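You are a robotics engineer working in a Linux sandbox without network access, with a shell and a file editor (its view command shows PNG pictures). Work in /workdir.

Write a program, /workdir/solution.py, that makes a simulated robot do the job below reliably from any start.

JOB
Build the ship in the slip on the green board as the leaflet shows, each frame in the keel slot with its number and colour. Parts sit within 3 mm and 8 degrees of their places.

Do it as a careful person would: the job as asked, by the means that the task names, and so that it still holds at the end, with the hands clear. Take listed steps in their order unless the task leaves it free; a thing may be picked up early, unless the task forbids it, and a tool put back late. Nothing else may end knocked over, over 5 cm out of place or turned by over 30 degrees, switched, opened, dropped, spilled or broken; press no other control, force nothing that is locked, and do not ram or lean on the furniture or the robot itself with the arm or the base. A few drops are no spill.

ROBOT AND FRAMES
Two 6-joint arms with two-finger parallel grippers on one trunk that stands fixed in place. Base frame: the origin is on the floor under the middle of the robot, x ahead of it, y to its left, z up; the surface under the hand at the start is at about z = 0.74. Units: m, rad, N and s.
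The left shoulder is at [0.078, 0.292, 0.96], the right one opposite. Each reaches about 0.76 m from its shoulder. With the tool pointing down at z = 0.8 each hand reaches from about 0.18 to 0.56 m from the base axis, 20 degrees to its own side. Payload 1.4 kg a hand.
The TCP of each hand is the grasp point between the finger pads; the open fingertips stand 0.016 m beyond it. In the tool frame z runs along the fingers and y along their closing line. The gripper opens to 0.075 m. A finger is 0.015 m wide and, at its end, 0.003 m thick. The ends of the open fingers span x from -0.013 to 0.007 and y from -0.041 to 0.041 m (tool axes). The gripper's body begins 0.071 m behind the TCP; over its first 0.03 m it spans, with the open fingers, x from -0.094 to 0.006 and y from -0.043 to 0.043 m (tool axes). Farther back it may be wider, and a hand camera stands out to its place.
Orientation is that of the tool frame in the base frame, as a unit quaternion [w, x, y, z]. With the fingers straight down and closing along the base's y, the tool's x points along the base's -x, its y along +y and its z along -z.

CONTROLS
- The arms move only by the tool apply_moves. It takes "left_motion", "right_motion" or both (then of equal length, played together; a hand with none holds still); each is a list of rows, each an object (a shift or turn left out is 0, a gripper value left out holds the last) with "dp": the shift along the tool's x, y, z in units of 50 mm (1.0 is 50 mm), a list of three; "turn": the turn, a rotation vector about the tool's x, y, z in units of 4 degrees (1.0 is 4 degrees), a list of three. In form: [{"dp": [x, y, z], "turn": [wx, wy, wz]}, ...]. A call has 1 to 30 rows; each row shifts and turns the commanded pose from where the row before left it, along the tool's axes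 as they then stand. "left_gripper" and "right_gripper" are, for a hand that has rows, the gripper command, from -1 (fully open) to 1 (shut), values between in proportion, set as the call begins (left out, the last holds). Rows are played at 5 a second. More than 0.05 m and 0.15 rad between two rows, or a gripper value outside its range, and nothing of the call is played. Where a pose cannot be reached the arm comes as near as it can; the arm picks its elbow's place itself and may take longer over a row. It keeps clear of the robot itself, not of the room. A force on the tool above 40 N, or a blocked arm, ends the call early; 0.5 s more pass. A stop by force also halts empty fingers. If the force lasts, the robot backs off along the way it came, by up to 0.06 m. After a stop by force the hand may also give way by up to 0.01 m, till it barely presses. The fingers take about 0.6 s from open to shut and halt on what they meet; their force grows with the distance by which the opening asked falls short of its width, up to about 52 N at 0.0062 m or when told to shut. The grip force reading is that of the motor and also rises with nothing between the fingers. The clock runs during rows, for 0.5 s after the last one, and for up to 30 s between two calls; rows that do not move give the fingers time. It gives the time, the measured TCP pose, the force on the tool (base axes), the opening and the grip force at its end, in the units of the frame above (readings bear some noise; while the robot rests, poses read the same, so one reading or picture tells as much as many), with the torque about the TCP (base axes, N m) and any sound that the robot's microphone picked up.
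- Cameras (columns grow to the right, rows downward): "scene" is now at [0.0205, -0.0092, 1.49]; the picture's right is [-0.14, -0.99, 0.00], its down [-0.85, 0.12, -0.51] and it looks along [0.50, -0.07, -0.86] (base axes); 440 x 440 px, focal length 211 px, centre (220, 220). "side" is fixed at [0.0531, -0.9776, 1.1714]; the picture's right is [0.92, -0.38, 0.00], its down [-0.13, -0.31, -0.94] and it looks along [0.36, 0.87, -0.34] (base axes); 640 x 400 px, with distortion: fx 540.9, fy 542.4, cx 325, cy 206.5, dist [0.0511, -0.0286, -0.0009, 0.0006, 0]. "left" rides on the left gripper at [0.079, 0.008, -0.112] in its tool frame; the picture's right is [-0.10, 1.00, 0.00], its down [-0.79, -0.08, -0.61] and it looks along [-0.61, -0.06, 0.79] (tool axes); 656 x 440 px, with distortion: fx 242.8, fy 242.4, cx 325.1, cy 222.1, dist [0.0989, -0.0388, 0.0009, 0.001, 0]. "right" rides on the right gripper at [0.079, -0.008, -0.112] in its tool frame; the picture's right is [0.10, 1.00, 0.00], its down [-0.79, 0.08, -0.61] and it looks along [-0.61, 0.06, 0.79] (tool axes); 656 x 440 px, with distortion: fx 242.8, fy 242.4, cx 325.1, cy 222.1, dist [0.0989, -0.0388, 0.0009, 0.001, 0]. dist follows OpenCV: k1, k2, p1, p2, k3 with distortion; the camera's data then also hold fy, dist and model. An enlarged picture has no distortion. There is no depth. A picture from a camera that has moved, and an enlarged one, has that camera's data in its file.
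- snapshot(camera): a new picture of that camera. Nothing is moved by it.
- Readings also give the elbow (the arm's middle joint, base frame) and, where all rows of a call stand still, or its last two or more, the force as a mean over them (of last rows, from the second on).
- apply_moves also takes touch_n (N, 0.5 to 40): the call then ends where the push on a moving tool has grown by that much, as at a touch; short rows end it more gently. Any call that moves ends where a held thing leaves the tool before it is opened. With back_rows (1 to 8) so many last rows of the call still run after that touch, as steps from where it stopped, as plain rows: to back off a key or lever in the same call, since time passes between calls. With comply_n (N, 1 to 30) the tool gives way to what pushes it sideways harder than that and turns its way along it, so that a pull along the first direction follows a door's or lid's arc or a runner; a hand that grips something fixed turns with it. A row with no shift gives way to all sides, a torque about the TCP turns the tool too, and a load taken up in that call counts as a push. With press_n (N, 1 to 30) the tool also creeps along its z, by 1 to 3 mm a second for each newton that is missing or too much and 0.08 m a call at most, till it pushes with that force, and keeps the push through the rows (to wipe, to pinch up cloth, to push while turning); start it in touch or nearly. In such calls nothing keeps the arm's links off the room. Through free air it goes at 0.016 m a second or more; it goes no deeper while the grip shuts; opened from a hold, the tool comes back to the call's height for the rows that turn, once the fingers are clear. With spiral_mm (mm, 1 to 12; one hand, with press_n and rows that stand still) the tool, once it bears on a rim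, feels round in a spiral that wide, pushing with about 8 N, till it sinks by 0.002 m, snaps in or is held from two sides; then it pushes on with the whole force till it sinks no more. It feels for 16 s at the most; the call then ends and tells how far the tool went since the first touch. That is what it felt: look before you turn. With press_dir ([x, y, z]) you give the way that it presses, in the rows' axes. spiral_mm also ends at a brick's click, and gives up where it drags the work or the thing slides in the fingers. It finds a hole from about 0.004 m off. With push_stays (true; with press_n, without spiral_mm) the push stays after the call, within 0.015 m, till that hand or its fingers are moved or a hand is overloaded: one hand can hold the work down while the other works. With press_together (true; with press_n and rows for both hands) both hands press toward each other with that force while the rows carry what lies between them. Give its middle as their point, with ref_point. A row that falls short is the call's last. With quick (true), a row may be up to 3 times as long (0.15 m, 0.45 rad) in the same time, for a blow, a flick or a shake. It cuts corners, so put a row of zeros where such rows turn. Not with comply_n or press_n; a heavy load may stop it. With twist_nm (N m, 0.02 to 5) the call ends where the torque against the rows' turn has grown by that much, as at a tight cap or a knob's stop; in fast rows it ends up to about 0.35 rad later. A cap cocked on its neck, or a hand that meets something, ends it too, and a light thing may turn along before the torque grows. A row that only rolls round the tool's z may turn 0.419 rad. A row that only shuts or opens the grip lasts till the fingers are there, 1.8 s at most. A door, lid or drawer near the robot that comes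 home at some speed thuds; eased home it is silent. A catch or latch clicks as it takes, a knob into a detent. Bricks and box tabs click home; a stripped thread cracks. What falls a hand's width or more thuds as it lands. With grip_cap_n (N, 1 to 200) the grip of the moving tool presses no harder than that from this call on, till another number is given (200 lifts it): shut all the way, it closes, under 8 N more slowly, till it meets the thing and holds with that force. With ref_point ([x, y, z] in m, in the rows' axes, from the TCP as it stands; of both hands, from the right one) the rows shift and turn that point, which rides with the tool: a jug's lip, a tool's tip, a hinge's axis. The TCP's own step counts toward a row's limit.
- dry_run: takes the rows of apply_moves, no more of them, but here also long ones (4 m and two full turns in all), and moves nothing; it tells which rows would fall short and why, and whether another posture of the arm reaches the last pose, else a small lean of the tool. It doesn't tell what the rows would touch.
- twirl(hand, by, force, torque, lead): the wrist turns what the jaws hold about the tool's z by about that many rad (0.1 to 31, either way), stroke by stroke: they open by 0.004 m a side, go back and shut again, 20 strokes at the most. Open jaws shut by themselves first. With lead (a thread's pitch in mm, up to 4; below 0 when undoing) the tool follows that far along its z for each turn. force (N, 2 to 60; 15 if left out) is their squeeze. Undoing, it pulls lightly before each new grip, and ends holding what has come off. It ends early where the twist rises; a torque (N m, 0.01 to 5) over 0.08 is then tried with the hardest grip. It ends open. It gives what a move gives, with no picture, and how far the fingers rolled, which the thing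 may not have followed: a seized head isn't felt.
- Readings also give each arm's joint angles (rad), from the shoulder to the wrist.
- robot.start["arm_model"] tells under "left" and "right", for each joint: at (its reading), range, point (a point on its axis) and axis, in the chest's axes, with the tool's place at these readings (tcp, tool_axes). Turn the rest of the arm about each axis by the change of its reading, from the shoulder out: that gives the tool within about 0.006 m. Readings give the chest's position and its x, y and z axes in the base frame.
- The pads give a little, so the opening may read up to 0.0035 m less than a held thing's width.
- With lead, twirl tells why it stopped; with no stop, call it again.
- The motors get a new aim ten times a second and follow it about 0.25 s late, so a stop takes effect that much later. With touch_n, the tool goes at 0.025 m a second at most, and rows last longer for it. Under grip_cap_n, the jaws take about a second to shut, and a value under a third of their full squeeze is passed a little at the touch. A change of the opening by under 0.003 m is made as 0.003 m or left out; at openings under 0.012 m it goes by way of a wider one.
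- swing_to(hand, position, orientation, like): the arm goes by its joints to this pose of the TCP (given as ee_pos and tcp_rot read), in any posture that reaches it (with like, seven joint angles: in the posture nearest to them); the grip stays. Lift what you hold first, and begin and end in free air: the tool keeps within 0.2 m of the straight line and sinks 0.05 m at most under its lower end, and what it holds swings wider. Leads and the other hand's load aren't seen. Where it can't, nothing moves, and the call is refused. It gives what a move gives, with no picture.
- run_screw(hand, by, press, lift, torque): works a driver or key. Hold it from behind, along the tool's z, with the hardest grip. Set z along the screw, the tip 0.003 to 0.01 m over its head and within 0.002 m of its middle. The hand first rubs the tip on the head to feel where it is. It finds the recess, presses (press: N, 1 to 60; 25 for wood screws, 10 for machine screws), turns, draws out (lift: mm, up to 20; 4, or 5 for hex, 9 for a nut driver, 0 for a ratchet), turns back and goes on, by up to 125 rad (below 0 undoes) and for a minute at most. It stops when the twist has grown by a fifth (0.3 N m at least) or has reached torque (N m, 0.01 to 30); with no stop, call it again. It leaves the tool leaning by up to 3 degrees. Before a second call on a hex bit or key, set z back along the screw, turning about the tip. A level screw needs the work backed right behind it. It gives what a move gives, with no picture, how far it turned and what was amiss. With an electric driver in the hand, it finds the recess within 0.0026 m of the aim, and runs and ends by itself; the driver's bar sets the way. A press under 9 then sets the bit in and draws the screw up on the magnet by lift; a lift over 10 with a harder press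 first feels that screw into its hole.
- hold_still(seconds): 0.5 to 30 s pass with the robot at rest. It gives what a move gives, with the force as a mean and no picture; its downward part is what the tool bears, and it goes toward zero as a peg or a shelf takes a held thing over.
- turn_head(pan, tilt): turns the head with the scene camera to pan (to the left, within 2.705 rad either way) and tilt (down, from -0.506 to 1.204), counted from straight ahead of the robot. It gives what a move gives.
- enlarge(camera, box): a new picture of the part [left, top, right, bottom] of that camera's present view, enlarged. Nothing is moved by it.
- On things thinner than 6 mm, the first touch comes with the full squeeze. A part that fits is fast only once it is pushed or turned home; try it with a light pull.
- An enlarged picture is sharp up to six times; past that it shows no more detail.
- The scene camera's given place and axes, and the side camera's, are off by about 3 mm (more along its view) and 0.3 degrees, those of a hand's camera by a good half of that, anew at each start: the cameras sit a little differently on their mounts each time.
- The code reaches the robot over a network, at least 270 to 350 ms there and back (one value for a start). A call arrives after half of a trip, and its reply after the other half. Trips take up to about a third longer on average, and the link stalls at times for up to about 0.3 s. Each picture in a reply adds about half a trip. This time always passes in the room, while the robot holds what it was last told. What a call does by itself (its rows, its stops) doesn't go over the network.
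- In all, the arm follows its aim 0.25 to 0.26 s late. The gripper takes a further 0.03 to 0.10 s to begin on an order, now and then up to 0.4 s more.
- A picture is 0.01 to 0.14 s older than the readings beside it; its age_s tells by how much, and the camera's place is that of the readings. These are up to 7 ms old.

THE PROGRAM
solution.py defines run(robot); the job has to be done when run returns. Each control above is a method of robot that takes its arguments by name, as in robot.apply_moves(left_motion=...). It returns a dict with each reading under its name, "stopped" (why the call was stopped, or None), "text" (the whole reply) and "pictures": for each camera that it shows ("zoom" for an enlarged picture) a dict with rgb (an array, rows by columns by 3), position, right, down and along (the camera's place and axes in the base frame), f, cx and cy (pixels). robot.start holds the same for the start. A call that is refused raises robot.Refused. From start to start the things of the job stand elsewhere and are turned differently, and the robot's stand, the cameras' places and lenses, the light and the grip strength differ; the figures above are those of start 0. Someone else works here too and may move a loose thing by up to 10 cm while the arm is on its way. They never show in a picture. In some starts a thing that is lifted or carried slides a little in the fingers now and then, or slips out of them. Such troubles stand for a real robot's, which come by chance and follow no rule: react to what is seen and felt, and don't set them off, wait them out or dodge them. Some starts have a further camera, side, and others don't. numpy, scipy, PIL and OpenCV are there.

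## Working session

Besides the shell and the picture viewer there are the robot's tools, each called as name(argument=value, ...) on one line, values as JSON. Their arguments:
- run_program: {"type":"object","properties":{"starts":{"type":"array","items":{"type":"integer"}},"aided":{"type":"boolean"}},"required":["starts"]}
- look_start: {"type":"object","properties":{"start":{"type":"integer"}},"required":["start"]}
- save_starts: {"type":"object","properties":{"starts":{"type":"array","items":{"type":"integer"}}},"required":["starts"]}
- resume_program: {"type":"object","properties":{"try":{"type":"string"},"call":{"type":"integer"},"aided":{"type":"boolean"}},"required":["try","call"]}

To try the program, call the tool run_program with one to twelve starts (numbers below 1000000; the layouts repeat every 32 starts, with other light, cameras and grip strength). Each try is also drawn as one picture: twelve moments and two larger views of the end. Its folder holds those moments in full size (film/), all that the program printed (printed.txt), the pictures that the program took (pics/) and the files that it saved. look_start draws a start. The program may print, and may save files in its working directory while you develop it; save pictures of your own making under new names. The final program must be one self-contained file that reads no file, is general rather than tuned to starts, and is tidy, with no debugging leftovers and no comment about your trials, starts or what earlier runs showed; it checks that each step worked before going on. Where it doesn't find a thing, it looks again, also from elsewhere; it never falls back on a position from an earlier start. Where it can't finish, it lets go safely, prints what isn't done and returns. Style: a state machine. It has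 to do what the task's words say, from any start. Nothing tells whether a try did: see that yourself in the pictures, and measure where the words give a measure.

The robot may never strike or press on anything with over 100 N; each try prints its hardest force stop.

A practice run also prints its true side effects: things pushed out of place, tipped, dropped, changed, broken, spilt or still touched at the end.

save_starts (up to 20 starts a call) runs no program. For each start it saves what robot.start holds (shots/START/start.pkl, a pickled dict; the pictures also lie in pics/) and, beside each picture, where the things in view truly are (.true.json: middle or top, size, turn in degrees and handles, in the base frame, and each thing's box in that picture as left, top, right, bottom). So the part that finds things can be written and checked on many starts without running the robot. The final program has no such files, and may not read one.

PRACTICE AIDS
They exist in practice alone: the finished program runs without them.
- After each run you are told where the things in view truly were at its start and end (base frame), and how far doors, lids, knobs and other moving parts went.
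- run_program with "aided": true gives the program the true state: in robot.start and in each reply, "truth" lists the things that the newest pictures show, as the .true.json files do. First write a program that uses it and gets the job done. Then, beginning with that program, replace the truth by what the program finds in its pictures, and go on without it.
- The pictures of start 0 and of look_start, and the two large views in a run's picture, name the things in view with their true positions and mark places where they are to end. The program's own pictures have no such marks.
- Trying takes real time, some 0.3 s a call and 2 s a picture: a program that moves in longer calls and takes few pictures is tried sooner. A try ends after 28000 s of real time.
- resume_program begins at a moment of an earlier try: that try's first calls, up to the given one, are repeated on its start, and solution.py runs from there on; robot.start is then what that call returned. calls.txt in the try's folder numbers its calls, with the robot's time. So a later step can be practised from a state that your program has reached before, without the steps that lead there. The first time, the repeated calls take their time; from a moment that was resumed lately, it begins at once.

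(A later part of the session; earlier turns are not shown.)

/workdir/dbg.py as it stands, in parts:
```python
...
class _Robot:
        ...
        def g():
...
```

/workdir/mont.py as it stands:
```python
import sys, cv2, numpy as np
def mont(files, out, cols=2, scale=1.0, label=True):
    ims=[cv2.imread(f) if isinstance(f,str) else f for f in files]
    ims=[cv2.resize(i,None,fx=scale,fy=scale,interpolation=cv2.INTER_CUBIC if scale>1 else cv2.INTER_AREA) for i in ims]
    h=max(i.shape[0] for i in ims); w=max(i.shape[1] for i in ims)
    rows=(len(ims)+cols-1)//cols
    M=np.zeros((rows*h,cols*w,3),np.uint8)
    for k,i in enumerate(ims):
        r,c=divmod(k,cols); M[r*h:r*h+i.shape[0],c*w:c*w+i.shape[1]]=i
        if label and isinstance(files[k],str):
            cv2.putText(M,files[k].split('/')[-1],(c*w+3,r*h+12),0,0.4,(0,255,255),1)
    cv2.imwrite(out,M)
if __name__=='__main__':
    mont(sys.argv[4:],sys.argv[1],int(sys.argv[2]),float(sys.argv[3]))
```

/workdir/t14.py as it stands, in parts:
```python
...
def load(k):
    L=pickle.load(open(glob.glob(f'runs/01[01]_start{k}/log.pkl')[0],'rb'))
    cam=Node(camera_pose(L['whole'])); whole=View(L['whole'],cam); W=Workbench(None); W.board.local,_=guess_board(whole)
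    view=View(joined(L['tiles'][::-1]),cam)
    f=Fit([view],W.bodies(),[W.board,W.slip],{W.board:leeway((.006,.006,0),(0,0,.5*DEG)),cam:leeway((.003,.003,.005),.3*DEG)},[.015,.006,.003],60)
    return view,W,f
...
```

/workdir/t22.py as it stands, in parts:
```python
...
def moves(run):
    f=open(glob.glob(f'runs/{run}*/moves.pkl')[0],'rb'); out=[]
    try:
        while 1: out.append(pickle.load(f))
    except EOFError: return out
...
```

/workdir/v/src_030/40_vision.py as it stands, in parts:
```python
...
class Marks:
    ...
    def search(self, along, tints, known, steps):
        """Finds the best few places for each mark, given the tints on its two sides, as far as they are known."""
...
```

```bash
cd /workdir && python3 mont.py v/o.png 3 0.8 runs/030_start10/f224.jpg runs/030_start10/w224.jpg runs/030_start8/f243.jpg runs/030_start8/f244.jpg runs/030_start8/f246.jpg runs/030_start8/f247.jpg
```

```text
(no output)
```

View /workdir/v/o.png

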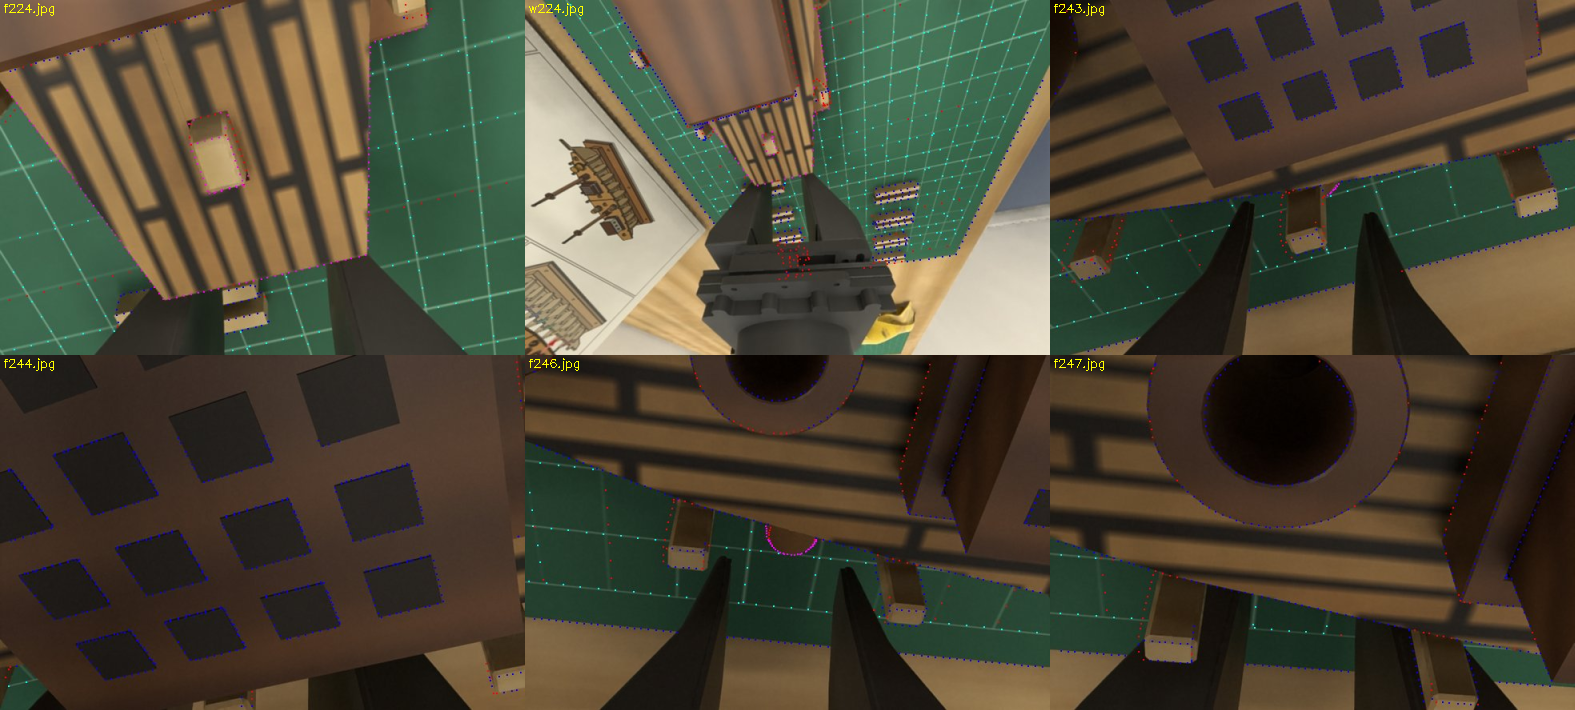

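```bash
cd /workdir && ./lg 030_start13 | grep -A70 "choose frame 9" | tail -62 | cut -c1-250 | uniq
```

```text
[359 t=754 real=1235 cpu=110] carry aft deck
 f159 v3 tool[1.5 0.4 -1.4][0.2 -0.1 0.1] st 0.64/1536 | keel 0.60/102 [-0.1 0.4 0.1][-0.1 0.5 0.] | aft deck 0.79/265 [3.3 0.2 0.1][0.2 -0.1 -5.] head 0.66/264
 f160 v2 tool[0. -0. 0.1][-0. -0. -0.] st 0.63/746 | keel 0.57/94 [-0. 0.4 0.1][-0. 0.4 0.] | aft deck 0.78/269 [3.3 0.1 0.1][0.2 -0.1 -5.] head 0.67/263
[364 t=774 real=1288 cpu=119] line_up aft deck
 f161 v2 tool[1.3 -0.7 -0.4][-0.2 0. -0.3] st 0.26/484 | cam 0.00/7 [0. 0.1 0.][0. 0. -0.1] | keel 0.04/91 [0.1 0.5 0.1][-0. -1.5 -0.] | aft deck 0.72/230 [1.6 -1.5 -2.6][-4.1 -1.3 -1.6] head 0.23/270
 f162 v3 tool[-0.1 7.1 1.4][-0.2 -0. -0.2] st 0.61/1231 | keel 0.64/94 [-0.1 0.6 0.1][-0. -1.4 -0.] | aft deck 0.71/241 [1.5 -1. -2.6][-4.1 -1.3 -1.7] head 0.65/266
 gate 12.5 f162 [-6.7 -1.9 9.3][-3.6 -1.9 10.2] r[0.4 0.8 -1.5] aim [-0.8 -0.5 -0.8 -0.5] d [-1.6 -1.4 0.1] F [-2.8 -1.5 -0.1] w 12.9
 f163 v2 tool[-0.7 0.2 0.2][-0.1 -0.5 0.] st 0.26/343 | keel 0.18/69 [0.1 0.6 0.1][-0. -0. -0.] | aft deck 0.88/93 [0.8 -0.8 -1.6][-2.5 -1. -0.7] head 0.19/256
 f164 v3 tool[-1. 0.1 0.7][-0.3 -0.8 0.4] st 0.18/810 | keel 0.16/67 [-0.1 0.6 -0.][-0. 0.3 -0.] | aft deck 0.86/91 [0.9 -1. -1.6][-2.5 -1. -0.7] head 0.19/259
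 EXC Trouble('the right camera does not make out the board')
[372 t=794 real=1355 cpu=126] recover aft deck
 gate 12.5 f164 [-9.4 2.8 -1.5][-8.9 2.3 9.9] r[5.4 0.7 -0.2] aim [-0.8 -0.5 -0.8 -0.5] d [-11.2 -8.5 -8.9] F [-2.2 -0.3 4.] w 12.9
[373 t=803 real=1369 cpu=126] carry aft deck
 EXC Trouble('the right arm cannot reach that far')
[373 t=803 real=1369 cpu=126] recover aft deck
[374 t=807 real=1379 cpu=126] set_down aft deck
[374 t=807 real=1380 cpu=127] carry aft deck
 f165 v3 tool[0.4 -4.2 4.3][0.5 -0.1 -1.] st 0.56/1095 | aft deck 0.84/195 [1. -1. -1.8][-2.9 -1.4 -0.8] head 0.27/136
 f166 v2 tool[-0.1 0. 0.2][-0. -0. -0.] st 0.59/406 | aft deck 0.82/196 [1.1 -1. -1.8][-2.9 -1.4 -0.9] head 0.28/132
[379 t=818 real=1406 cpu=131] line_up aft deck
 f167 v2 tool[0.6 1.5 -0.7][-0.3 -0. -0.1] st 0.38/306 | aft deck 0.75/199 [0.1 -0.2 -0.][-0. -0.1 -0.] head 0.28/143
 f168 v3 tool[0.8 1.5 -1.1][-0.3 0. -0.] st 0.43/862 | aft deck 0.75/203 [-0.1 -0. -0.][0. -0. 0.1] head 0.29/140
 EXC Trouble('the right camera does not make out the board')
[383 t=827 real=1424 cpu=134] recover aft deck
 gate 6 f168 [-0.4 -0.8 5.8][-0.4 -1.1 5.9] r[0. -0.2 -0.2] aim [-0.6 -0.8 -0.6 -0.8] d [-0.1 -0.1 0.1] F [-0.3 0.4 0.] w 12.9
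[384 t=833 real=1429 cpu=134] carry aft deck
 f169 v3 tool[1.1 -0.4 1.2][-0. -0.5 -0.6] st 0.50/1011 | aft deck 0.82/197 [-0. -0.1 0.][0. -0. 0.] head 0.29/141
 f170 v2 tool[-0.1 0. 0.3][-0. -0. -0.] st 0.54/382 | aft deck 0.84/196 [0.1 -0.2 -0.][-0. -0.1 -0.] head 0.29/140
[388 t=835 real=1441 cpu=137] line_up aft deck
 f171 v2 tool[-0.1 -0.2 -0.2][-0.1 0. -0.1] st 0.37/293 | aft deck 0.74/198 [0.1 -0.1 -0.][-0. -0. -0.] head 0.30/143
 f172 v3 tool[0. -0.2 -0.4][-0.1 0.1 -0.] st 0.42/852 | aft deck 0.73/198 [-0. 0. -0.][0. -0. 0.] head 0.30/140
 EXC Trouble('the right camera does not make out the board')
[392 t=843 real=1462 cpu=140] recover aft deck
 gate 6 f172 [-1.1 -1.6 4.9][-1.1 -1.7 4.6] r[-0.1 -0.4 -0.1] aim [-0.5 -0.8 -0.5 -0.8] d [0.4 0.4 0.8] F [-0.4 -0.7 1.2] w 12.9
[393 t=849 real=1467 cpu=140] set_down aft deck
[393 t=849 real=1468 cpu=141] carry aft deck
 f173 v3 tool[0.6 -0.9 1.3][-0.1 -0.5 -0.5] st 0.51/1002 | aft deck 0.83/203 [0. -0. 0.][0. -0. -0.] head 0.29/140
 f174 v2 tool[-0.1 0. 0.3][-0. -0. -0.] st 0.56/372 | aft deck 0.84/200 [0.2 -0.1 0.][0. -0.1 -0.1] head 0.29/138
[397 t=852 real=1478 cpu=144] line_up aft deck
 f175 v2 tool[-0.1 -0.1 -0.1][0. 0.2 -0.1] st 0.46/321 | aft deck 0.76/198 [0.1 -0.1 -0.][-0. -0. -0.] head 0.28/138
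 gate 6 f175 [-1.7 -1.7 7.3][-1.7 -1.9 6.7] r[-0.3 -0.4 -0.1] aim [-0.5 -0.8 -0.5 -0.8] d [0.7 0.5 -0.8] F [0.4 0. 1.3] w 12.9
 f176 v2 tool[1.8 -0.5 0.4][0.1 0.1 0.] st 0.41/287 | aft deck 0.72/193 [0.1 -0.1 -0.][-0. -0. 0.] head 0.31/136
 f177 v3 tool[1.9 -0.5 0.1][0.1 0.2 0.1] st 0.42/805 | aft deck 0.72/190 [-0.1 0.1 -0.][0. -0. 0.1] head 0.30/139
 EXC Trouble('the right camera does not make out the board')
[404 t=867 real=1506 cpu=148] recover aft deck
 gate 6 f177 [-1.4 -0.5 5.7][-1.4 -0.3 5.5] r[-0.1 -0. 0.1] aim [-0.5 -0.8 -0.5 -0.8] d [0.7 -0.2 0.3] F [-1.2 -3.2 1.4] w 12.9
[405 t=873 real=1511 cpu=148] set_down aft deck
[405 t=873 real=1513 cpu=149] carry aft deck
 f178 v3 tool[0.6 0.1 0.4][-0.2 -0.4 -0.5] st 0.51/1000 | aft deck 0.82/194 [-0. 0. -0.][-0. -0. 0.] head 0.29/136
 f179 v2 tool[-0.1 0. 0.3][-0. -0. -0.] st 0.55/373 | aft deck 0.83/197 [0.1 -0.1 -0.][-0. -0.1 -0.] head 0.29/139
[409 t=875 real=1524 cpu=152] line_up aft deck
 f180 v2 tool[0.1 -0.2 -0.2][-0. -0. -0.] st 0.40/292 | aft deck 0.73/196 [0. -0.1 -0.][-0. -0. 0.] head 0.31/137
 f181 v3 tool[0.2 -0.2 -0.5][-0. 0. 0.] st 0.40/812 | aft deck 0.73/198 [-0.1 0.1 -0.][-0. 0. 0.] head 0.31/143
 EXC Trouble('the right camera does not make out the board')
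[413 t=884 real=1542 cpu=155] recover aft deck
 gate 6 f181 [-1.3 -1.3 3.8][-1.3 -1.2 3.5] r[-0.2 -0.1 0.] aim [-0.5 -0.8 -0.5 -0.8] d [0.5 0.3 1.6] F [-1.5 -4.2 0.2] w 12.9
[413 t=884 real=1542 cpu=155] release aft deck
[416 t=893 real=1549 cpu=155] check aft deck
 f182 v1 tool[0.6 0. 0.1][0.2 0. 0.] st 0.67/439 | aft deck 0.93/394 [1.7 -1.5 -0.][0. 0. 0.1]
 TRUTH aft deck [0.403, 0.163, 0.755] [0.745, 0.765] -180.0 0 mine [403.9 163.6 754.9]
[417 t=893 real=1552 cpu=156] choose aft deck
[417 t=893 real=1552 cpu=156] finish aft deck
```

```bash
cd /workdir && python3 - <<'EOF'
import pickle,numpy as np,glob
def states(run):
    out=[]
    with open(f'runs/{run}/states.pkl','rb') as f:
        while True:
            try: out.append(pickle.load(f))
            except EOFError: return out
for k in (2,3,5,7,8,9,10,11,12,13,14,15):
    S=states(f'030_start{k}'); last=np.zeros(3); out=[]
    for s in S:
        T=s['nodes']['slip'][0]; v=np.r_[T[:2,3]*1000,np.arctan2(T[1,0],T[0,0])*150]
        if np.abs(v-last).max()>0.8: out.append(f"{s['calls']}:{s['state']}:{s['part']}{v.round(1)}"); last=v
    print(k,' '.join(out),'end',v.round(1))
EOF
```

```text
2 314:release:frame 8[ 0.9  0.  -0.5] 342:release:frame 8[ 0.   0.  -0.6] 386:grasp:aft deck[-0.1  0.5  0.2] 517:work_in:grating[-0.2 -0.3 -0.1] 557:choose:near cask[ 0.8  0.1 -0.4] end [0.4 0.4 0.1]
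3 196:work_in:frame 5[0.7 0.8 0.3] 217:grasp:frame 6[ 0.6 -0.1  0.4] 270:release:frame 7[-0.1 -0.4 -0.4] 294:release:frame 8[ 1.1  0.2 -0.4] 311:line_up:frame 8[ 0.2  0.3 -0.6] 443:choose:aft deck[ 0.5 -0.   0.3] end [-0.2 -0.2  0. ]
5 317:release:frame 8[ 1.3  0.  -0.5] 333:line_up:frame 8[ 0.  -0.3 -0.3] end [ 0.4 -0.2  0. ]
7 31:carry:capstan[ 1.1 -0.1 -0. ] 35:line_up:capstan[ 0.2 -0.1 -0.1] 555:release:far cask[-0.7  0.1 -0.4] 570:line_up:near cask[ 0.1 -0.2  0.1] end [ 0.1 -0.2  0. ]
8 196:choose:frame 4[1.1 0.2 0.5] 207:line_up:frame 5[0.2 0.1 0.1] 439:choose:aft deck[ 0.7 -1.2  0.5] 491:choose:deckhouse[ 0.5 -0.1  0.1] 503:line_up:deckhouse[ 0.6 -1.2  0.2] 566:choose:far cask[ 0.2 -0.1  0.2] 573:grasp:far cask[ 0.3 -0.9  0.1] 619:choose:far cask[ 0.4 -0.   0.4] end [ 0.2 -0.2  0.2]
9  end [-0.2 -0.4  0. ]
10 169:work_in:frame 5[-0.2  1.  -0.2] 179:choose:frame 5[ 0.7  0.9 -0.1] 205:grasp:frame 7[ 0.5 -0.  -0.1] 262:carry:frame 9[-0.7  0.1  0.4] 306:choose:aft deck[0.4 0.3 0.3] 553:work_in:grating[ 0.7 -0.7  0.4] 575:choose:far cask[0.1 0.2 0.2] end [0.2 0.2 0.1]
11 184:work_in:frame 4[0.1 0.8 0.2] 244:release:frame 5[1.9 0.8 0.5] 251:grasp:frame 6[ 1.  -0.1  0.8] 276:choose:frame 6[0.5 0.8 0.2] 291:work_in:frame 7[ 0.2 -0.1 -0.2] 359:release:frame 7[-1.5 -0.2 -1.5] 366:grasp:frame 8[-0.9  1.  -1.4] 375:line_up:frame 8[-2.8  1.6 -3.3] 385:release:frame 8[-2.3  1.6 -4.3] 402:line_up:frame 8[-3.6  1.8 -4.4] 661:release:far cask[-4.  1. -4.] 683:work_in:near cask[-3.2  1.8 -3.9] 706:work_in:capstan[-3.6  0.9 -4.2] 751:work_in:fore mast[-4.5  0.8 -4.5] end [-4.5  0.6 -4.4]
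12 277:release:frame 5[-0.3  1.2 -0.1] 284:grasp:frame 6[ 0.   0.3 -0.3] 310:grasp:frame 7[ 1.2 -0.1  0.3] 318:line_up:frame 7[0.3 0.3 0.1] 408:choose:frame 8[1.2 0.4 0.3] 584:work_in:far cask[0.  0.3 0.3] 595:grasp:near cask[1.1 0.3 0.4] 657:release:aft mast[0.  0.3 0.3] 664:grasp:fore mast[1.1 0.2 0.4] 676:work_in:fore mast[ 0.3 -0.3  0.2] end [ 0.6 -0.1  0.3]
13  end [-0.3  0.1 -0.7]
14 204:work_in:frame 5[-0.2  0.8 -0. ] 239:choose:frame 6[0.7 0.4 0.1] 332:release:frame 9[-0.3  0.1 -0.1] 422:choose:aft deck[0.5 0.4 0.3] end [ 0.1  0.2 -0.2]
15 124:carry:frame 3[ 1.1  0.1 -0.1] 127:line_up:frame 3[-0.2 -0.  -0. ] 157:choose:frame 3[ 0.7 -0.2  0.1] 193:line_up:frame 5[-0.2  0.   0. ] 246:choose:frame 6[ 0.8  0.2 -0. ] 275:release:frame 7[-0.6 -0.6 -0.4] 351:work_in:aft deck[ 0.   0.5 -0. ] 447:work_in:grating[ 0.1 -0.5  0. ] 473:release:far cask[-1.  -0.8 -0.9] 480:grasp:near cask[-0.2 -0.8 -0.7] 489:line_up:near cask[ 0.8 -0.4 -0.9] 542:choose:aft mast[ 0.2 -0.1 -0.1] end [-0.4 -0.1 -0.1]
```

```bash
cd /workdir && ./lg 030_start13 | grep -A12 "choose frame 9" | head -12 | cut -c1-250 | uniq; python3 mont.py v/o.png 3 0.8 runs/030_start13/f157.jpg runs/030_start13/f158.jpg runs/030_start13/h158.jpg runs/030_start13/f160.jpg runs/030_start13/h160.jpg runs/030_start13/f161.jpg runs/030_start13/h161.jpg runs/030_start13/f163.jpg runs/030_start13/h163.jpg
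```

```text
[348 t=724 real=1198 cpu=106] choose frame 9
 plan aft deck right cost 15.7 spot [0. -39. 16.5] lean 49 to keel [0. 79. 61.8]
[349 t=732 real=1205 cpu=106] approach aft deck
 f155 v2 tool[3. 1.6 -1.6][-0.4 0.8 0.] st 0.74/261 | aft deck 0.85/428 [-0.2 0.1 -0.2][0. 0.2 0.]
[352 t=738 real=1215 cpu=108] grasp aft deck
 f156 v1 tool[0.4 0.4 0.][0.1 0.1 -0.] st 0.68/107 | aft deck 0.93/308 [-0. -0.7 0.1][0. -0.1 0.1]
 f157 v2 tool[0.3 -0.7 0.6][-0. 0. 0.1] st 0.71/107 | aft deck 0.89/298 [0.2 0.1 0.][-0.2 -0.1 -0.3] head 0.48/259
 f158 v2 tool[-0. -0. 0.1][-0. -0. 0.] st 0.73/109 | aft deck 0.88/300 [0.3 0.1 0.1][-0.2 -0.1 -0.3] head 0.48/256
[359 t=754 real=1235 cpu=110] carry aft deck
 f159 v3 tool[1.5 0.4 -1.4][0.2 -0.1 0.1] st 0.64/1536 | keel 0.60/102 [-0.1 0.4 0.1][-0.1 0.5 0.] | aft deck 0.79/265 [3.3 0.2 0.1][0.2 -0.1 -5.] head 0.66/264
 f160 v2 tool[0. -0. 0.1][-0. -0. -0.] st 0.63/746 | keel 0.57/94 [-0. 0.4 0.1][-0. 0.4 0.] | aft deck 0.78/269 [3.3 0.1 0.1][0.2 -0.1 -5.] head 0.67/263
[364 t=774 real=1288 cpu=119] line_up aft deck
```

View /workdir/v/o.png

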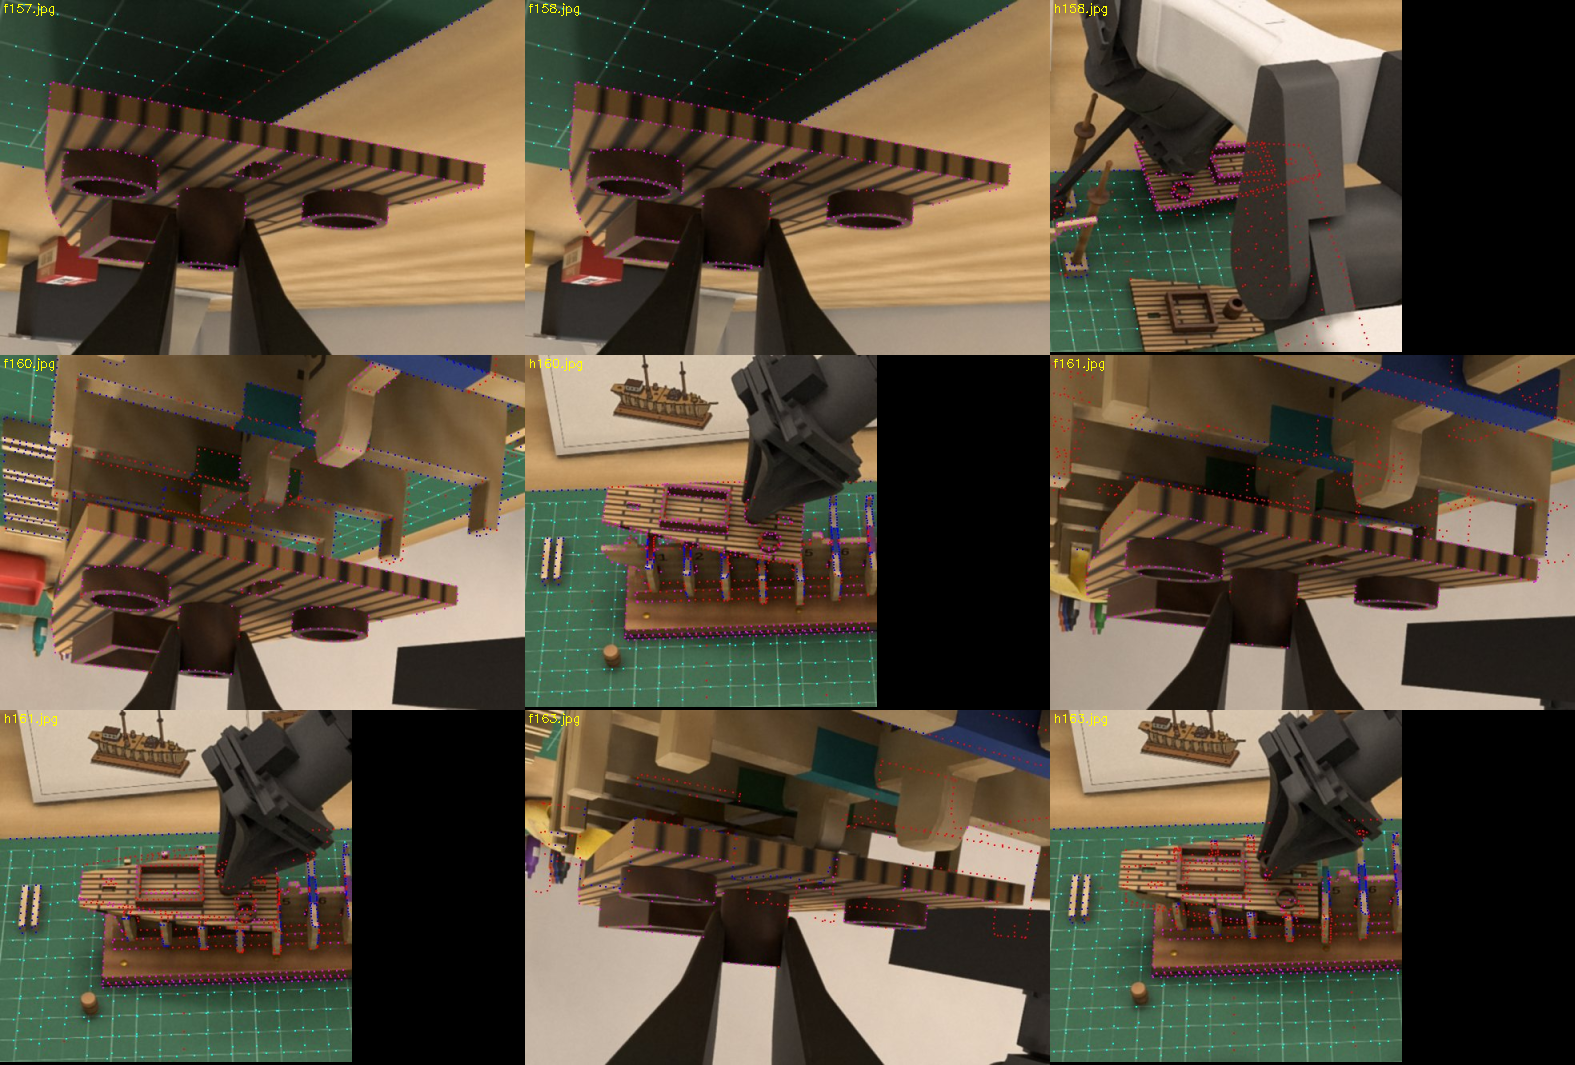

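```bash
cd /workdir && cat > mv.py <<'EOF'
import pickle,sys,numpy as np
np.set_printoptions(precision=3,suppress=True,linewidth=250)
run,a,b=sys.argv[1],int(sys.argv[2]),int(sys.argv[3])
with open(f'runs/{run}/moves.pkl','rb') as f:
    while True:
        try: n,k,kw,out=pickle.load(f)
        except EOFError: break
        if a<=n<=b and k=='apply_moves':
            h='left' if 'left_motion' in kw else 'right'
            print(n,h,len(kw[h+'_motion']),np.array(out[h+'_ee_pos']),np.array(out[h+'_joint angles']),out[h+'_force'],out[h+'_torque'],out[h+'_grip_width'],out['stopped'],[l for l in out['text'].split('\n') if 'short' in l or 'sound' in l or 'hear' in l])
EOF
python3 mv.py 030_start13 350 375; python3 -c "
import pickle;s=pickle.load(open('/workdir/runs/030_start13/start.pkl','rb'));print(s['arm_model']['right']['range'])"; ./lg 030_start11 | sed -n '/approach frame 7/,/check frame 7/p' | grep gate | uniq | cut -c1-150
```

```text
350 right 22 [ 0.625 -0.33   0.794] [0.103 1.138 0.    0.922 0.768 2.349 1.243] [-7.3, -1.6, 1.3] [0.03, -0.03, 0.06] 0.0252 None []
353 right 20 [ 0.624 -0.333  0.77 ] [0.101 1.169 0.    0.965 0.688 2.37  1.244] [0.3, 1.8, 0.0] [0.02, 0.04, -0.01] 0.0252 None []
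355 right 18 [ 0.621 -0.334  0.769] [0.101 1.166 0.    0.974 0.689 2.37  1.239] [-1.7, 0.1, 0.7] [-0.02, 0.02, -0.06] 0.0252 None []
356 right 4 [ 0.621 -0.334  0.769] [0.101 1.166 0.    0.974 0.691 2.37  1.239] [-1.5, 0.2, -0.1] [-0.05, 0.01, 0.0] 0.0133 None []
357 right 8 [ 0.618 -0.335  0.795] [0.098 1.121 0.    0.953 0.771 2.363 1.239] [-0.6, -0.7, -0.3] [-0.02, -0.05, 0.02] 0.0133 None []
360 right 30 [ 0.49  -0.181  0.979] [ 0.234  0.791  0.     0.712  1.47   1.433 -0.155] [5.8, 1.3, 1.1] [-0.05, 0.01, 0.03] 0.0129 None []
361 right 26 [ 0.522 -0.006  0.874] [ 0.363  1.098  0.     0.726  1.133  0.613 -1.363] [-4.1, -1.6, -0.4] [-0.03, -0.01, 0.0] 0.0129 None []
365 right 21 [ 0.517 -0.001  0.859] [ 0.372  1.295  0.     0.391  1.389  0.602 -1.504] [-2.8, -1.5, -0.1] [0.07, -0.03, 0.03] 0.0129 None []
369 right 21 [0.522 0.003 0.86 ] [ 0.354  1.34   0.     0.34   1.4    0.511 -1.571] [-2.2, -0.3, 4.0] [0.0, -0.33, 0.02] 0.0129 None []
373 right 18 [ 0.506 -0.002  0.86 ] [ 0.353  1.3    0.     0.429  1.433  0.49  -1.569] [4.0, 1.7, 1.8] [-0.05, -0.11, 0.03] 0.0129 None []
374 right 15 [0.51  0.001 0.86 ] [ 0.351  1.312  0.     0.41   1.422  0.482 -1.569] [-4.0, 0.3, -0.6] [0.17, -0.37, 0.01] 0.0129 None []
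375 right 30 [0.364 0.191 0.976] [1.131 0.665 0.    1.173 0.497 2.11  0.538] [0.7, 1.2, 1.8] [-0.08, 0.08, -0.01] 0.0129 None []
[[-2.58309, 3.01942], [-1.53589, 2.05949], [0.0, 0.0], [0.03491, 3.05433], [-1.53589, 1.53589], [0.03491, 3.10669], [-2.05949, 2.05949]]
 gate 50 f127 [-0.3 2.5 47.5] r[0.5 0.4 -0.1] aim [-0.7 0.7] d [-0.4 -0.5 1.9] F [-1.4 1.3 -0.3] w 3.9
 gate 50 f128 [-0.1 1.4 47.5] r[-0.1 -0.4 0.2] aim [-0.7 0.7] d [-0.3 -0.5 1.3] F [-0.4 -1.4 0.8] w 3.9
 gate 34 f129 [0.5 -0.4 39.2] r[-0.5 -0.1 0.1] aim [-0.7 0.7] d [-1.3 1.2 -4.] F [-2.7 3.2 0.3] w 3.9
 gate 34 f130 [0.2 -0.5 35.6] r[-0.7 0.1 0.] aim [-0.7 0.7] d [-2.8 1.8 -3.] F [1.5 -2.7 -0.8] w 3.9
 gate 17 f131 [1.2 -0.5 21.9] r[-0.4 -0.8 -0.1] aim [-0.7 0.7] d [-1.9 0.5 -3.6] F [-4.2 5.4 1.7] w 3.9
 gate 17 f132 [-0.2 -0.6 21.7] r[-0.2 0.5 -0.1] aim [-1.2 0.9] d [-1. 1.8 -5.] F [-0.7 0.1 1.3] w 3.9
 gate 17 f133 [0.4 -0.7 21.9] r[-0.8 -2.5 0.] aim [-1.2 0.9] d [-3. 2.8 -5.2] F [0.9 -2. 2.2] w 3.9
 gate 17 f134 [-1.2 -1.7 34.9] r[-0.1 -0.5 -0.1] aim [-1.2 1.1] d [0.5 2.4 -16.4] F [-3. -0.7 5.1] w 3.9
 gate 17 f135 [-0.1 -0.7 21.7] r[-0.6 -0.7 -0.2] aim [-0.6 1.7] d [-1.1 1.5 -5.3] F [-2.5 3. 1.3] w 3.9
 gate 17 f136 [0. -0.7 21.7] r[-0.8 -0.8 -0.2] aim [-0.6 1.7] d [-1.4 3.1 -5.] F [-0.1 -0.6 0.5] w 3.9
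 gate 17 f137 [0.6 -0.6 21.6] r[-0.2 1.8 -0.2] aim [-0.6 1.9] d [-0.1 2.1 -4.3] F [-0.2 -0.4 1.1] w 3.9
 gate 17 f138 [2.1 -0.6 21.9] r[-0.6 -2.2 -0.3] aim [-0.6 1.9] d [-3.7 4.2 -5.1] F [0.7 -1.6 1.4] w 3.9
 gate 17 f139 [-1.6 -0.3 28.3] r[-0.4 1.1 -0.] aim [-1.3 1.9] d [-0.2 1.4 -10.] F [-0.1 0. 3.] w 3.9
 gate 17 f140 [0.5 -0.8 21.7] r[-0.6 -1.2 -0.3] aim [-0.3 1.5] d [-0.9 1.7 -4.6] F [-5.3 6.9 2.8] w 3.9
 gate 17 f141 [0.6 -0.7 21.6] r[-0.5 0.3 -0.5] aim [-0.3 1.5] d [-1.3 2.8 -5.1] F [-1.5 2.6 1.1] w 3.9
 gate 17 f142 [-1.6 -0.7 19.] r[-0.5 -0.3 -0.4] aim [-1. 1.2] d [0.3 1.5 -2.3] F [0.4 -1.4 -0.2] w 3.9
 gate -2 f144 [-0.7 -1.7 16.5] r[1.7 -7. -3.9] aim [-1. 1.2] d [-1.3 3.6 -15.4] F [-2.2 -0.1 3.9] w 3.9
 gate -2 f145 [-1.3 -2.2 21.1] r[0.6 -3.7 -0.5] aim [-0.6 1.7] d [-0.4 4. -21.6] F [-3.2 0.8 5.1] w 3.9
 gate 17 f147 [-3.2 -2.9 27.3] r[-3.6 -0.2 3.] aim [-0.1 2.3] d [0.1 4.8 -12.7] F [0.5 -3.9 2.9] w 3.9
 gate 17 f148 [-3.3 -2.3 25.] r[-0.4 0. -0.6] aim [1. 2.7] d [3.9 4.2 -7.6] F [-1.4 -1.3 1.7] w 3.9
 gate 17 f149 [-3.1 -2. 23.4] r[0.2 -0.4 -0.6] aim [1.3 2.7] d [5.3 4.5 -7.3] F [-1.5 -0.3 1.8] w 3.9
 gate 17 f150 [-3.3 -2.2 23.] r[-0.3 -0.1 -0.6] aim [1.3 2.7] d [4.1 4.2 -6.7] F [-1.5 -1.3 3.7] w 3.9
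 gate 17 f151 [-2.8 -2.1 24.3] r[-0. -0.5 -0.3] aim [1.3 2.4] d [6.2 3.7 -6.4] F [-1.9 -0.9 1.6] w 3.9
 gate 17 f152 [-4.1 -1.2 21.5] r[0.7 0.5 -0.2] aim [1.3 2.4] d [4.3 3.8 -6.5] F [0.7 -6. 3.9] w 3.9
 gate 17 f153 [-3.5 -0.1 20.] r[1. 2.2 -0.5] aim [1.3 2.7] d [6.7 3. -2.9] F [0. -2. 2.8] w 3.9
 gate 17 f154 [2.7 -0.6 22.1] r[-0.7 0.7 -0.2] aim [1.3 2.] d [-1.1 1.9 -4.6] F [-0.5 -2.8 2.6] w 3.9
 gate 17 f155 [2.2 -0.6 21.7] r[-0.5 -0.3 0.1] aim [-0.1 0.9] d [-1.1 1.5 -4.7] F [-5.2 8.5 1.] w 3.9
 gate 17 f156 [1. -0.4 21.8] r[-0.1 2.1 -0.2] aim [-1. 0.5] d [-1. 0.5 -5.1] F [-0.2 0. 0.3] w 3.9
 gate 17 f158 [5.8 0.2 23.] r[-1.8 -3.5 2.3] aim [-1. 0.5] d [-4.9 2.5 -5.8] F [2.8 -5.2 1.5] w 3.9
 gate 17 f159 [-0.8 0.5 20.6] r[-0. 2.1 0.] aim [-2.7 -0.4] d [-1. -0. -2.8] F [1.2 -1.4 0.3] w 3.9
 gate 17 f160 [-0.7 0.6 10.5] r[-0.6 -0.2 0.1] aim [-2.7 -0.4] d [-2.3 0.6 4.3] F [1.8 -1.7 -0.3] w 3.9
 gate -2 f161 [0. 0.7 4.1] r[-0.5 -1.3 0.1] aim [-2.7 -0.4] d [-3.2 1. -4.8] F [1. -0.2 0.4] w 3.9
 gate -2 f162 [-0.8 0.4 1.5] r[-1. -0.6 0.1] aim [-2.7 -0.4] d [-5.4 1.7 -3.7] F [1.3 -1.6 0.5] w 3.9
 gate -2 f163 [-1.3 0.2 0.3] r[-1.2 -0.3 0.1] aim [-2.7 -0.4] d [-5. 1.8 -6.5] F [1. 0. 0.7] w 3.9
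```

```bash
cd /workdir && cat > t46.py <<'EOF'
import re,sys,glob,numpy as np
pat=sys.argv[2] if len(sys.argv)>2 else 'frame'
for d in sorted(glob.glob(f'runs/{sys.argv[1]}*')):
    out=None; seen=set()
    for l in open(d+'/log.txt'):
        m=re.match(r'\s+plan (.*) (left|right) cost (\S+) spot \[(.*?)\] lean (\S+) to (\S+)',l)
        if m: head=f"{d.split('start')[1]:>2} {m[1][:9].replace('frame ','f')} {m[2][0]} c{m[3]} x{m[4].split()[0]} l{m[5]}"; ok=re.search(pat,m[1]) and (m[6]!='board/slip' or 'keel' in m[1])
        m=re.match(r'\[.*\] (\w+) (.*)',l)
        if m:
            st=m[1]
            if st=='work_in' and ok: out=head+':'
            elif out: print(out); out=None
        m=re.match(r'\s+gate (\S+) (f\d+) \[(.*?)\](\[.*?\])? r',l)
        if m and out and m[2] not in seen:
            seen.add(m[2]); g=[float(x) for x in m[3].split()]
            if pat=='frame':
                if g[2]<45: out+=f' {g[0]:.1f}@{g[2]:.0f}'
            elif m[4]: h=[float(x) for x in m[4][1:-1].split()]; out+=f' ({g[0]:.1f},{g[1]:.1f})@{g[2]:.0f}/({h[0]:.1f})@{h[2]:.0f}'
            else: out+=f' ({g[0]:.1f},{g[1]:.1f})@{g[2]:.1f}'
EOF
python3 t46.py 030 | sort -k2,2 -s | cut -c1-230
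```

```text
10 f1 l c2.3 x-23. l28: -0.5@35 0.3@18 -0.2@0
11 f1 l c1.8 x-23. l35: 0.1@36 -0.1@19 -0.7@1 -0.3@-0
12 f1 l c3.6 x23. l21: -0.5@37 -0.4@19 -0.6@1 -0.5@0
13 f1 l c1.8 x-23. l35: -0.5@36 -0.4@18 -0.5@2 -0.0@0
14 f1 l c1.8 x-23. l35: -0.5@36 -0.3@18 -0.3@0
15 f1 l c2.2 x-23. l28: 0.0@36 -0.8@18 -1.0@2 -0.8@0
 2 f1 l c1.8 x-23. l35: -0.0@36 -0.6@18 -0.8@1
 3 f1 l c1.8 x-23. l35: -0.6@35 -0.0@18 -0.4@1 0.1@0
 5 f1 l c2.1 x-23. l28: 0.3@35 1.0@22 1.0@22 -0.6@17 -0.5@0
 7 f1 l c3.6 x23. l7: 0.0@36 -0.5@18 -0.9@1 -0.9@1 -1.0@1
 8 f1 l c3.6 x23. l21: 0.2@33 0.8@22 0.7@23 -0.9@19 -0.5@0
 9 f1 l c4.9 x23. l21: -0.6@33 -1.2@16 -1.2@1
10 f2 l c1.8 x-20. l28: -0.6@35 -2.1@16 -1.4@1
11 f2 l c1.8 x-23. l35: -0.4@34 -0.7@16 -1.0@1
12 f2 l c1.8 x-20. l28: -0.7@34 -0.7@19 -0.6@0
13 f2 l c1.8 x-20. l28: -0.4@34 -0.0@17 0.5@-0
14 f2 l c1.8 x-20. l28: -0.3@34 -0.7@17 -0.5@0
15 f2 l c1.8 x-20. l28: 0.0@35 -0.9@18 -1.0@1
 2 f2 l c2.0 x-20. l35: 1.2@34 -0.8@17 -1.4@1
 3 f2 l c1.8 x-20. l28: -0.9@36 -0.5@19 -1.2@1 -0.5@0
 5 f2 l c1.8 x-23. l35: 0.7@36 1.1@22 0.9@22 0.7@23 0.5@22 -1.4@21 1.0@22 1.1@22 -1.1@20 -1.5@0
 7 f2 l c1.8 x-20. l28: 0.2@35 -1.0@18 -1.2@0
 8 f2 l c1.8 x-20. l28: 0.5@37 0.6@23 0.6@23 -1.0@19 -1.3@1
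 9 f2 l c2.0 x-20. l28: -0.4@36 -0.6@29 -0.2@22 -0.5@19 -0.8@2 -0.6@0
10 f3 l c1.8 x-20. l28: 0.0@34 -0.5@17 0.7@0
11 f3 l c2.1 x-20. l35: 0.1@36 1.1@22 1.0@23 0.6@22 0.6@22 0.5@23 0.4@22 -1.2@18 -1.0@0
12 f3 r c4.4 x23. l21: 0.4@36 0.1@18 -0.3@0
13 f3 l c1.8 x-20. l28: -0.3@36 -0.6@18 -0.5@0
14 f3 l c1.8 x-20. l28: -0.6@36 -0.1@22 -0.9@16 0.1@0
15 f3 l c1.9 x-20. l28: 0.4@35 0.7@23 0.7@23 0.2@23 0.3@23 0.2@23 0.4@23 1.2@23 -1.5@17 -0.9@1
 2 f3 l c2.3 x-20. l35: -0.3@35 0.3@22 1.0@22 -1.2@18 -1.1@2 -0.9@0
 3 f3 l c2.0 x-20. l35: -0.6@36 -1.6@18 -1.8@1 -1.4@0
 5 f3 r c2.5 x-20. l28: 0.8@36 -0.1@19 -0.3@2 -0.1@0
 7 f3 l c3.8 x-23. l7: -0.6@34 0.0@17 -0.7@0
 8 f3 r c4.3 x20. l21: 0.1@35 0.3@23 0.3@23 -0.7@18 -1.4@1
 9 f3 r c3.8 x23. l14: -0.8@33 0.1@24 0.5@24 -1.1@24 -1.1@24 0.1@24 -0.2@24 -0.5@24 -0.0@24 -0.7@24 -0.8@24 0.2@24 0.2@24 -0.1@24 0.0@24 -0.7@24 -0.7@24 -0.9@24 -0.8@24 -0.1@24 -0.2@24 0.1@24 2.4@23 -2.4@18 -1.7@2 -1.7@2 -1.7@2
10 f4 l c1.9 x-23. l28: -0.2@34 -1.0@17 -0.8@0
11 f4 l c2.6 x-20. l35: 0.7@39 0.5@35 -0.6@20 -0.3@0
12 f4 l c2.8 x-20. l35: 1.5@36 2.7@22 -0.9@18 -0.6@0
13 f4 l c2.0 x-20. l35: 0.6@35 0.8@22 0.8@22 -1.0@17 -1.2@0
14 f4 l c1.9 x-23. l28: -0.8@34 -0.5@17 -0.7@1
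15 f4 l c2.0 x-20. l35: -0.3@35 -0.4@19 -0.2@0
 2 f4 l c3.0 x-20. l42: 0.5@35 0.8@23 0.8@23 -0.0@22 0.0@22 0.9@22 1.5@23 -1.1@17 -1.2@0
 3 f4 l c2.3 x-20. l35: -1.1@34 0.7@22 0.9@22 -0.3@21 -0.9@18 -0.6@0
 5 f4 l c3.6 x-20. l42: 0.4@35 0.7@22 0.8@22 -0.8@17 -0.8@2 -1.2@0
 7 f4 l c1.9 x-23. l28: 1.4@34 0.9@23 1.1@22 1.2@22 1.2@22 -0.9@17 -0.9@0
 8 f4 l c2.8 x-20. l35: -0.1@35 0.4@23 0.5@23 0.9@22 1.2@23 0.1@22 0.3@23 -1.1@19 -1.1@0
 9 f4 l c4.2 x-20. l42: -1.1@37 -0.9@18 -1.1@3 -0.7@0
10 f5 l c2.2 x-23. l28: 0.5@35 -1.8@16 -0.7@0
11 f5 l c3.0 x-20. l42: 0.8@37 -0.6@30 -0.1@22 -0.1@23 1.3@22 1.0@23 0.8@22 0.4@23 0.0@22 -0.0@22 0.6@23 -1.3@21 0.9@23 0.6@22 -1.3@20 -1.2@0
12 f5 r c4.4 x23. l21: -0.5@34 0.1@26 0.0@26 0.5@26 0.6@26 -1.1@26 -0.9@26 -0.6@26 -0.7@26 -0.3@26 -0.3@26 0.3@25 0.3@26 0.1@25 0.0@26 -1.0@25 -0.4@25 -0.3@25 -0.3@25 -0.2@25 0.2@25 -0.0@25 -1.4@25 -0.3@25 -0.2@25 -1.3@25 -2.3@25 
13 f5 l c2.2 x-20. l35: 1.7@36 0.0@23 0.3@22 1.9@23 -1.4@18 -1.1@2 -1.2@0
14 f5 l c1.9 x-23. l28: 0.1@34 -1.1@17 -1.0@0
15 f5 l c3.7 x-23. l28: -0.9@34 -0.4@17 -0.9@3 -0.3@0
 2 f5 l c3.4 x-20. l49: 0.9@36 1.7@23 -1.6@19 -0.8@1
 3 f5 l c2.8 x-20. l42: -0.1@37 1.3@22 1.2@22 1.1@22 1.1@22 -1.0@19 -1.0@0
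 5 f5 l c7.6 x-17. l42: -0.3@34 0.4@23 0.9@23 0.2@22 0.3@22 1.5@23 0.9@22 1.2@22 -1.3@17 -1.3@0
 7 f5 l c14.3 x-23. l7: -0.9@33 0.1@18 -0.3@0
 8 f5 r c4.4 x23. l21: -0.0@34 -0.2@24 -0.2@24 -0.7@24 -0.6@24 0.9@24 1.2@24 -0.4@24 -0.5@24 -2.1@16 -2.2@2 -2.1@2 -2.2@2
 9 f5 r c4.2 x23. l21: -0.1@33 -1.4@18 -1.4@1 -1.4@1 -1.4@1
10 f6 l c1.9 x-23. l28: -0.2@33 -0.9@17 -0.7@0
11 f6 l c3.9 x-20. l49: 0.4@35 0.4@18 0.0@1 0.1@0
12 f6 r c2.5 x-20. l42: -1.9@34 -1.3@26 -1.5@15 -1.2@0
13 f6 l c2.6 x-20. l42: -0.4@34 1.1@23 1.2@22 1.0@22 1.1@22 -0.8@19 -1.6@1 -1.1@0
14 f6 l c2.0 x-20. l35: 0.0@35 -0.7@17 -0.9@0
15 f6 l c2.9 x-20. l42: 0.1@36 0.4@22 0.4@23 1.7@22 0.1@22 0.3@23 -0.9@19 -1.1@2 -1.0@0
 2 f6 l c4.6 x-23. l49: 0.6@37 0.3@32 -0.4@21 -0.6@19 -1.5@3 -0.8@0
 3 f6 l c3.6 x-20. l49: -0.0@37 -0.4@34 -0.3@19 -0.7@2 -0.4@0
 5 f6 r c4.2 x-20. l49: -0.7@34 -2.5@17 -1.2@0
 7 f6 l c2.0 x-23. l28: 0.5@34 1.2@22 0.9@22 -0.4@19 -0.5@0
 8 f6 r c2.5 x-20. l42: -0.1@34 -1.5@17 -1.2@0
 9 f6 r c2.0 x-20. l35: -1.3@34 -1.1@15 -0.9@0
10 f7 l c1.8 x-20. l28: 0.2@35 0.0@17 0.3@1
11 f7 l c5.1 x-20. l56: 0.5@39 0.2@36 1.2@22 -0.2@22 0.4@22 -1.2@35 -0.1@22 0.0@22 0.6@22 2.1@22 -1.6@28 0.5@22 0.6@22 -1.6@19 -0.7@16 -1.3@21 -3.2@27 -3.3@25 -3.1@23 -3.3@23 -2.8@24 -4.1@22 -3.5@20 2.7@22 2.2@22 1.0@22 5.8@23 -0.
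12 f7 r c6.0 x23. l28: -1.4@35 -2.0@17 -1.0@1
13 f7 l c3.3 x-20. l49: 0.2@36 0.7@22 0.3@16 0.8@2 0.5@-0
14 f7 l c2.4 x-20. l35: -1.8@44 -1.2@35 -0.7@24 -1.3@17 -0.7@0
15 f7 l c8.7 x-17. l49: 0.3@37 -0.4@30 0.5@24 -0.0@20 0.2@14 0.7@4 0.2@2 0.8@1
 2 f7 l c6.0 x-23. l56: -0.7@34 0.1@20 -0.6@15 -0.2@1
 3 f7 l c4.9 x-20. l56: -1.5@36 1.5@22 -0.8@22 -1.6@12 -2.5@-0
 5 f7 r c3.9 x-20. l28: -0.0@35 -0.1@18 0.6@1
 7 f7 l c3.3 x-20. l28: -0.2@37 0.4@22 -0.7@14 -0.4@2 -0.7@0
 8 f7 r c5.6 x23. l28: -0.1@35 -3.9@19 -3.6@3 -4.0@3 -3.6@3
 9 f7 r c3.9 x20. l21: -0.4@34 -0.5@17 -0.3@1
10 f8 l c2.0 x-20. l35: 0.1@36 -0.8@19 -1.0@0
11 f8 r c4.1 x-20. l42: -0.1@35 0.2@19 -0.6@-0
12 f8 r c3.2 x-20. l35: -0.9@34 1.9@24 1.8@24 -0.7@24 -1.2@23 1.8@23 1.8@23 0.1@23 0.5@23 0.7@24 -0.0@23 0.8@23 1.8@24 -4.0@16 -3.5@1 -3.4@1 -3.4@1
13 f8 l c4.5 x-23. l49: 0.4@37 -0.9@22 0.2@21 1.9@21 1.2@21 -1.1@21 1.1@20 2.0@0
14 f8 l c2.9 x-20. l42: 1.3@38 -1.1@36 -0.3@26 -0.9@22 -0.6@19 -0.8@2 -0.7@-0
15 f8 l c5.5 x-23. l56: -0.4@32 0.1@18 0.8@3 0.8@1
 2 f8 r c4.6 x-20. l49: -1.1@35 0.2@19 0.5@2 0.8@2 1.0@2
 3 f8 r c4.5 x-20. l49: -0.5@34 0.2@18 0.3@2 0.7@1
 5 f8 r c2.5 x-20. l28: -1.0@35 -1.2@18 -0.4@0
 7 f8 l c6.3 x-20. l42: 0.3@37 0.2@32 0.1@21 -1.0@16 -0.5@1
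 8 f8 r c3.1 x-20. l35: -0.5@34 -0.7@17 -0.5@0
 9 f8 r c4.6 x-23. l49: -0.5@34 0.1@21 -0.4@15 0.3@0
10 f9 l c3.0 x-17. l35: 0.4@37 0.2@30 -0.0@23 0.2@23 -1.2@21 -1.6@17 -1.0@1
11 f9 r c5.4 x-17. l49: -0.0@35 0.9@18 1.7@10 2.5@10 3.5@10
12 f9 r c2.6 x-17. l35: -0.3@35 -1.2@16 -0.9@1
13 f9 l c6.5 x-17. l56: -0.1@38 -0.4@30 -0.9@19 -0.6@3 -1.1@1 -1.1@0
14 f9 l c4.2 x-17. l49: 0.1@37 0.6@22 0.9@22 0.0@22 1.0@22 -1.5@20 3.2@22 -1.6@18 -0.8@0
15 f9 r c5.2 x-17. l49: -0.5@35 -0.9@16 -0.4@0
 2 f9 r c6.3 x-17. l56: -0.0@35 -1.7@16 -1.3@-0
 3 f9 r c6.0 x-17. l56: 0.3@35 -1.0@15 -0.6@0
 5 f9 r c3.1 x-17. l42: -2.2@32 -0.3@16 0.2@-0
 7 f9 r c3.6 x-17. l28: -1.0@33 -0.2@17 0.1@0
 8 f9 r c2.6 x-17. l35: -1.5@33 1.1@23 1.6@23 2.7@23 -2.1@16 -1.5@1
 9 f9 r c2.6 x-17. l35: -1.7@34 -1.2@28 3.6@22 -1.0@17 -1.0@0
```

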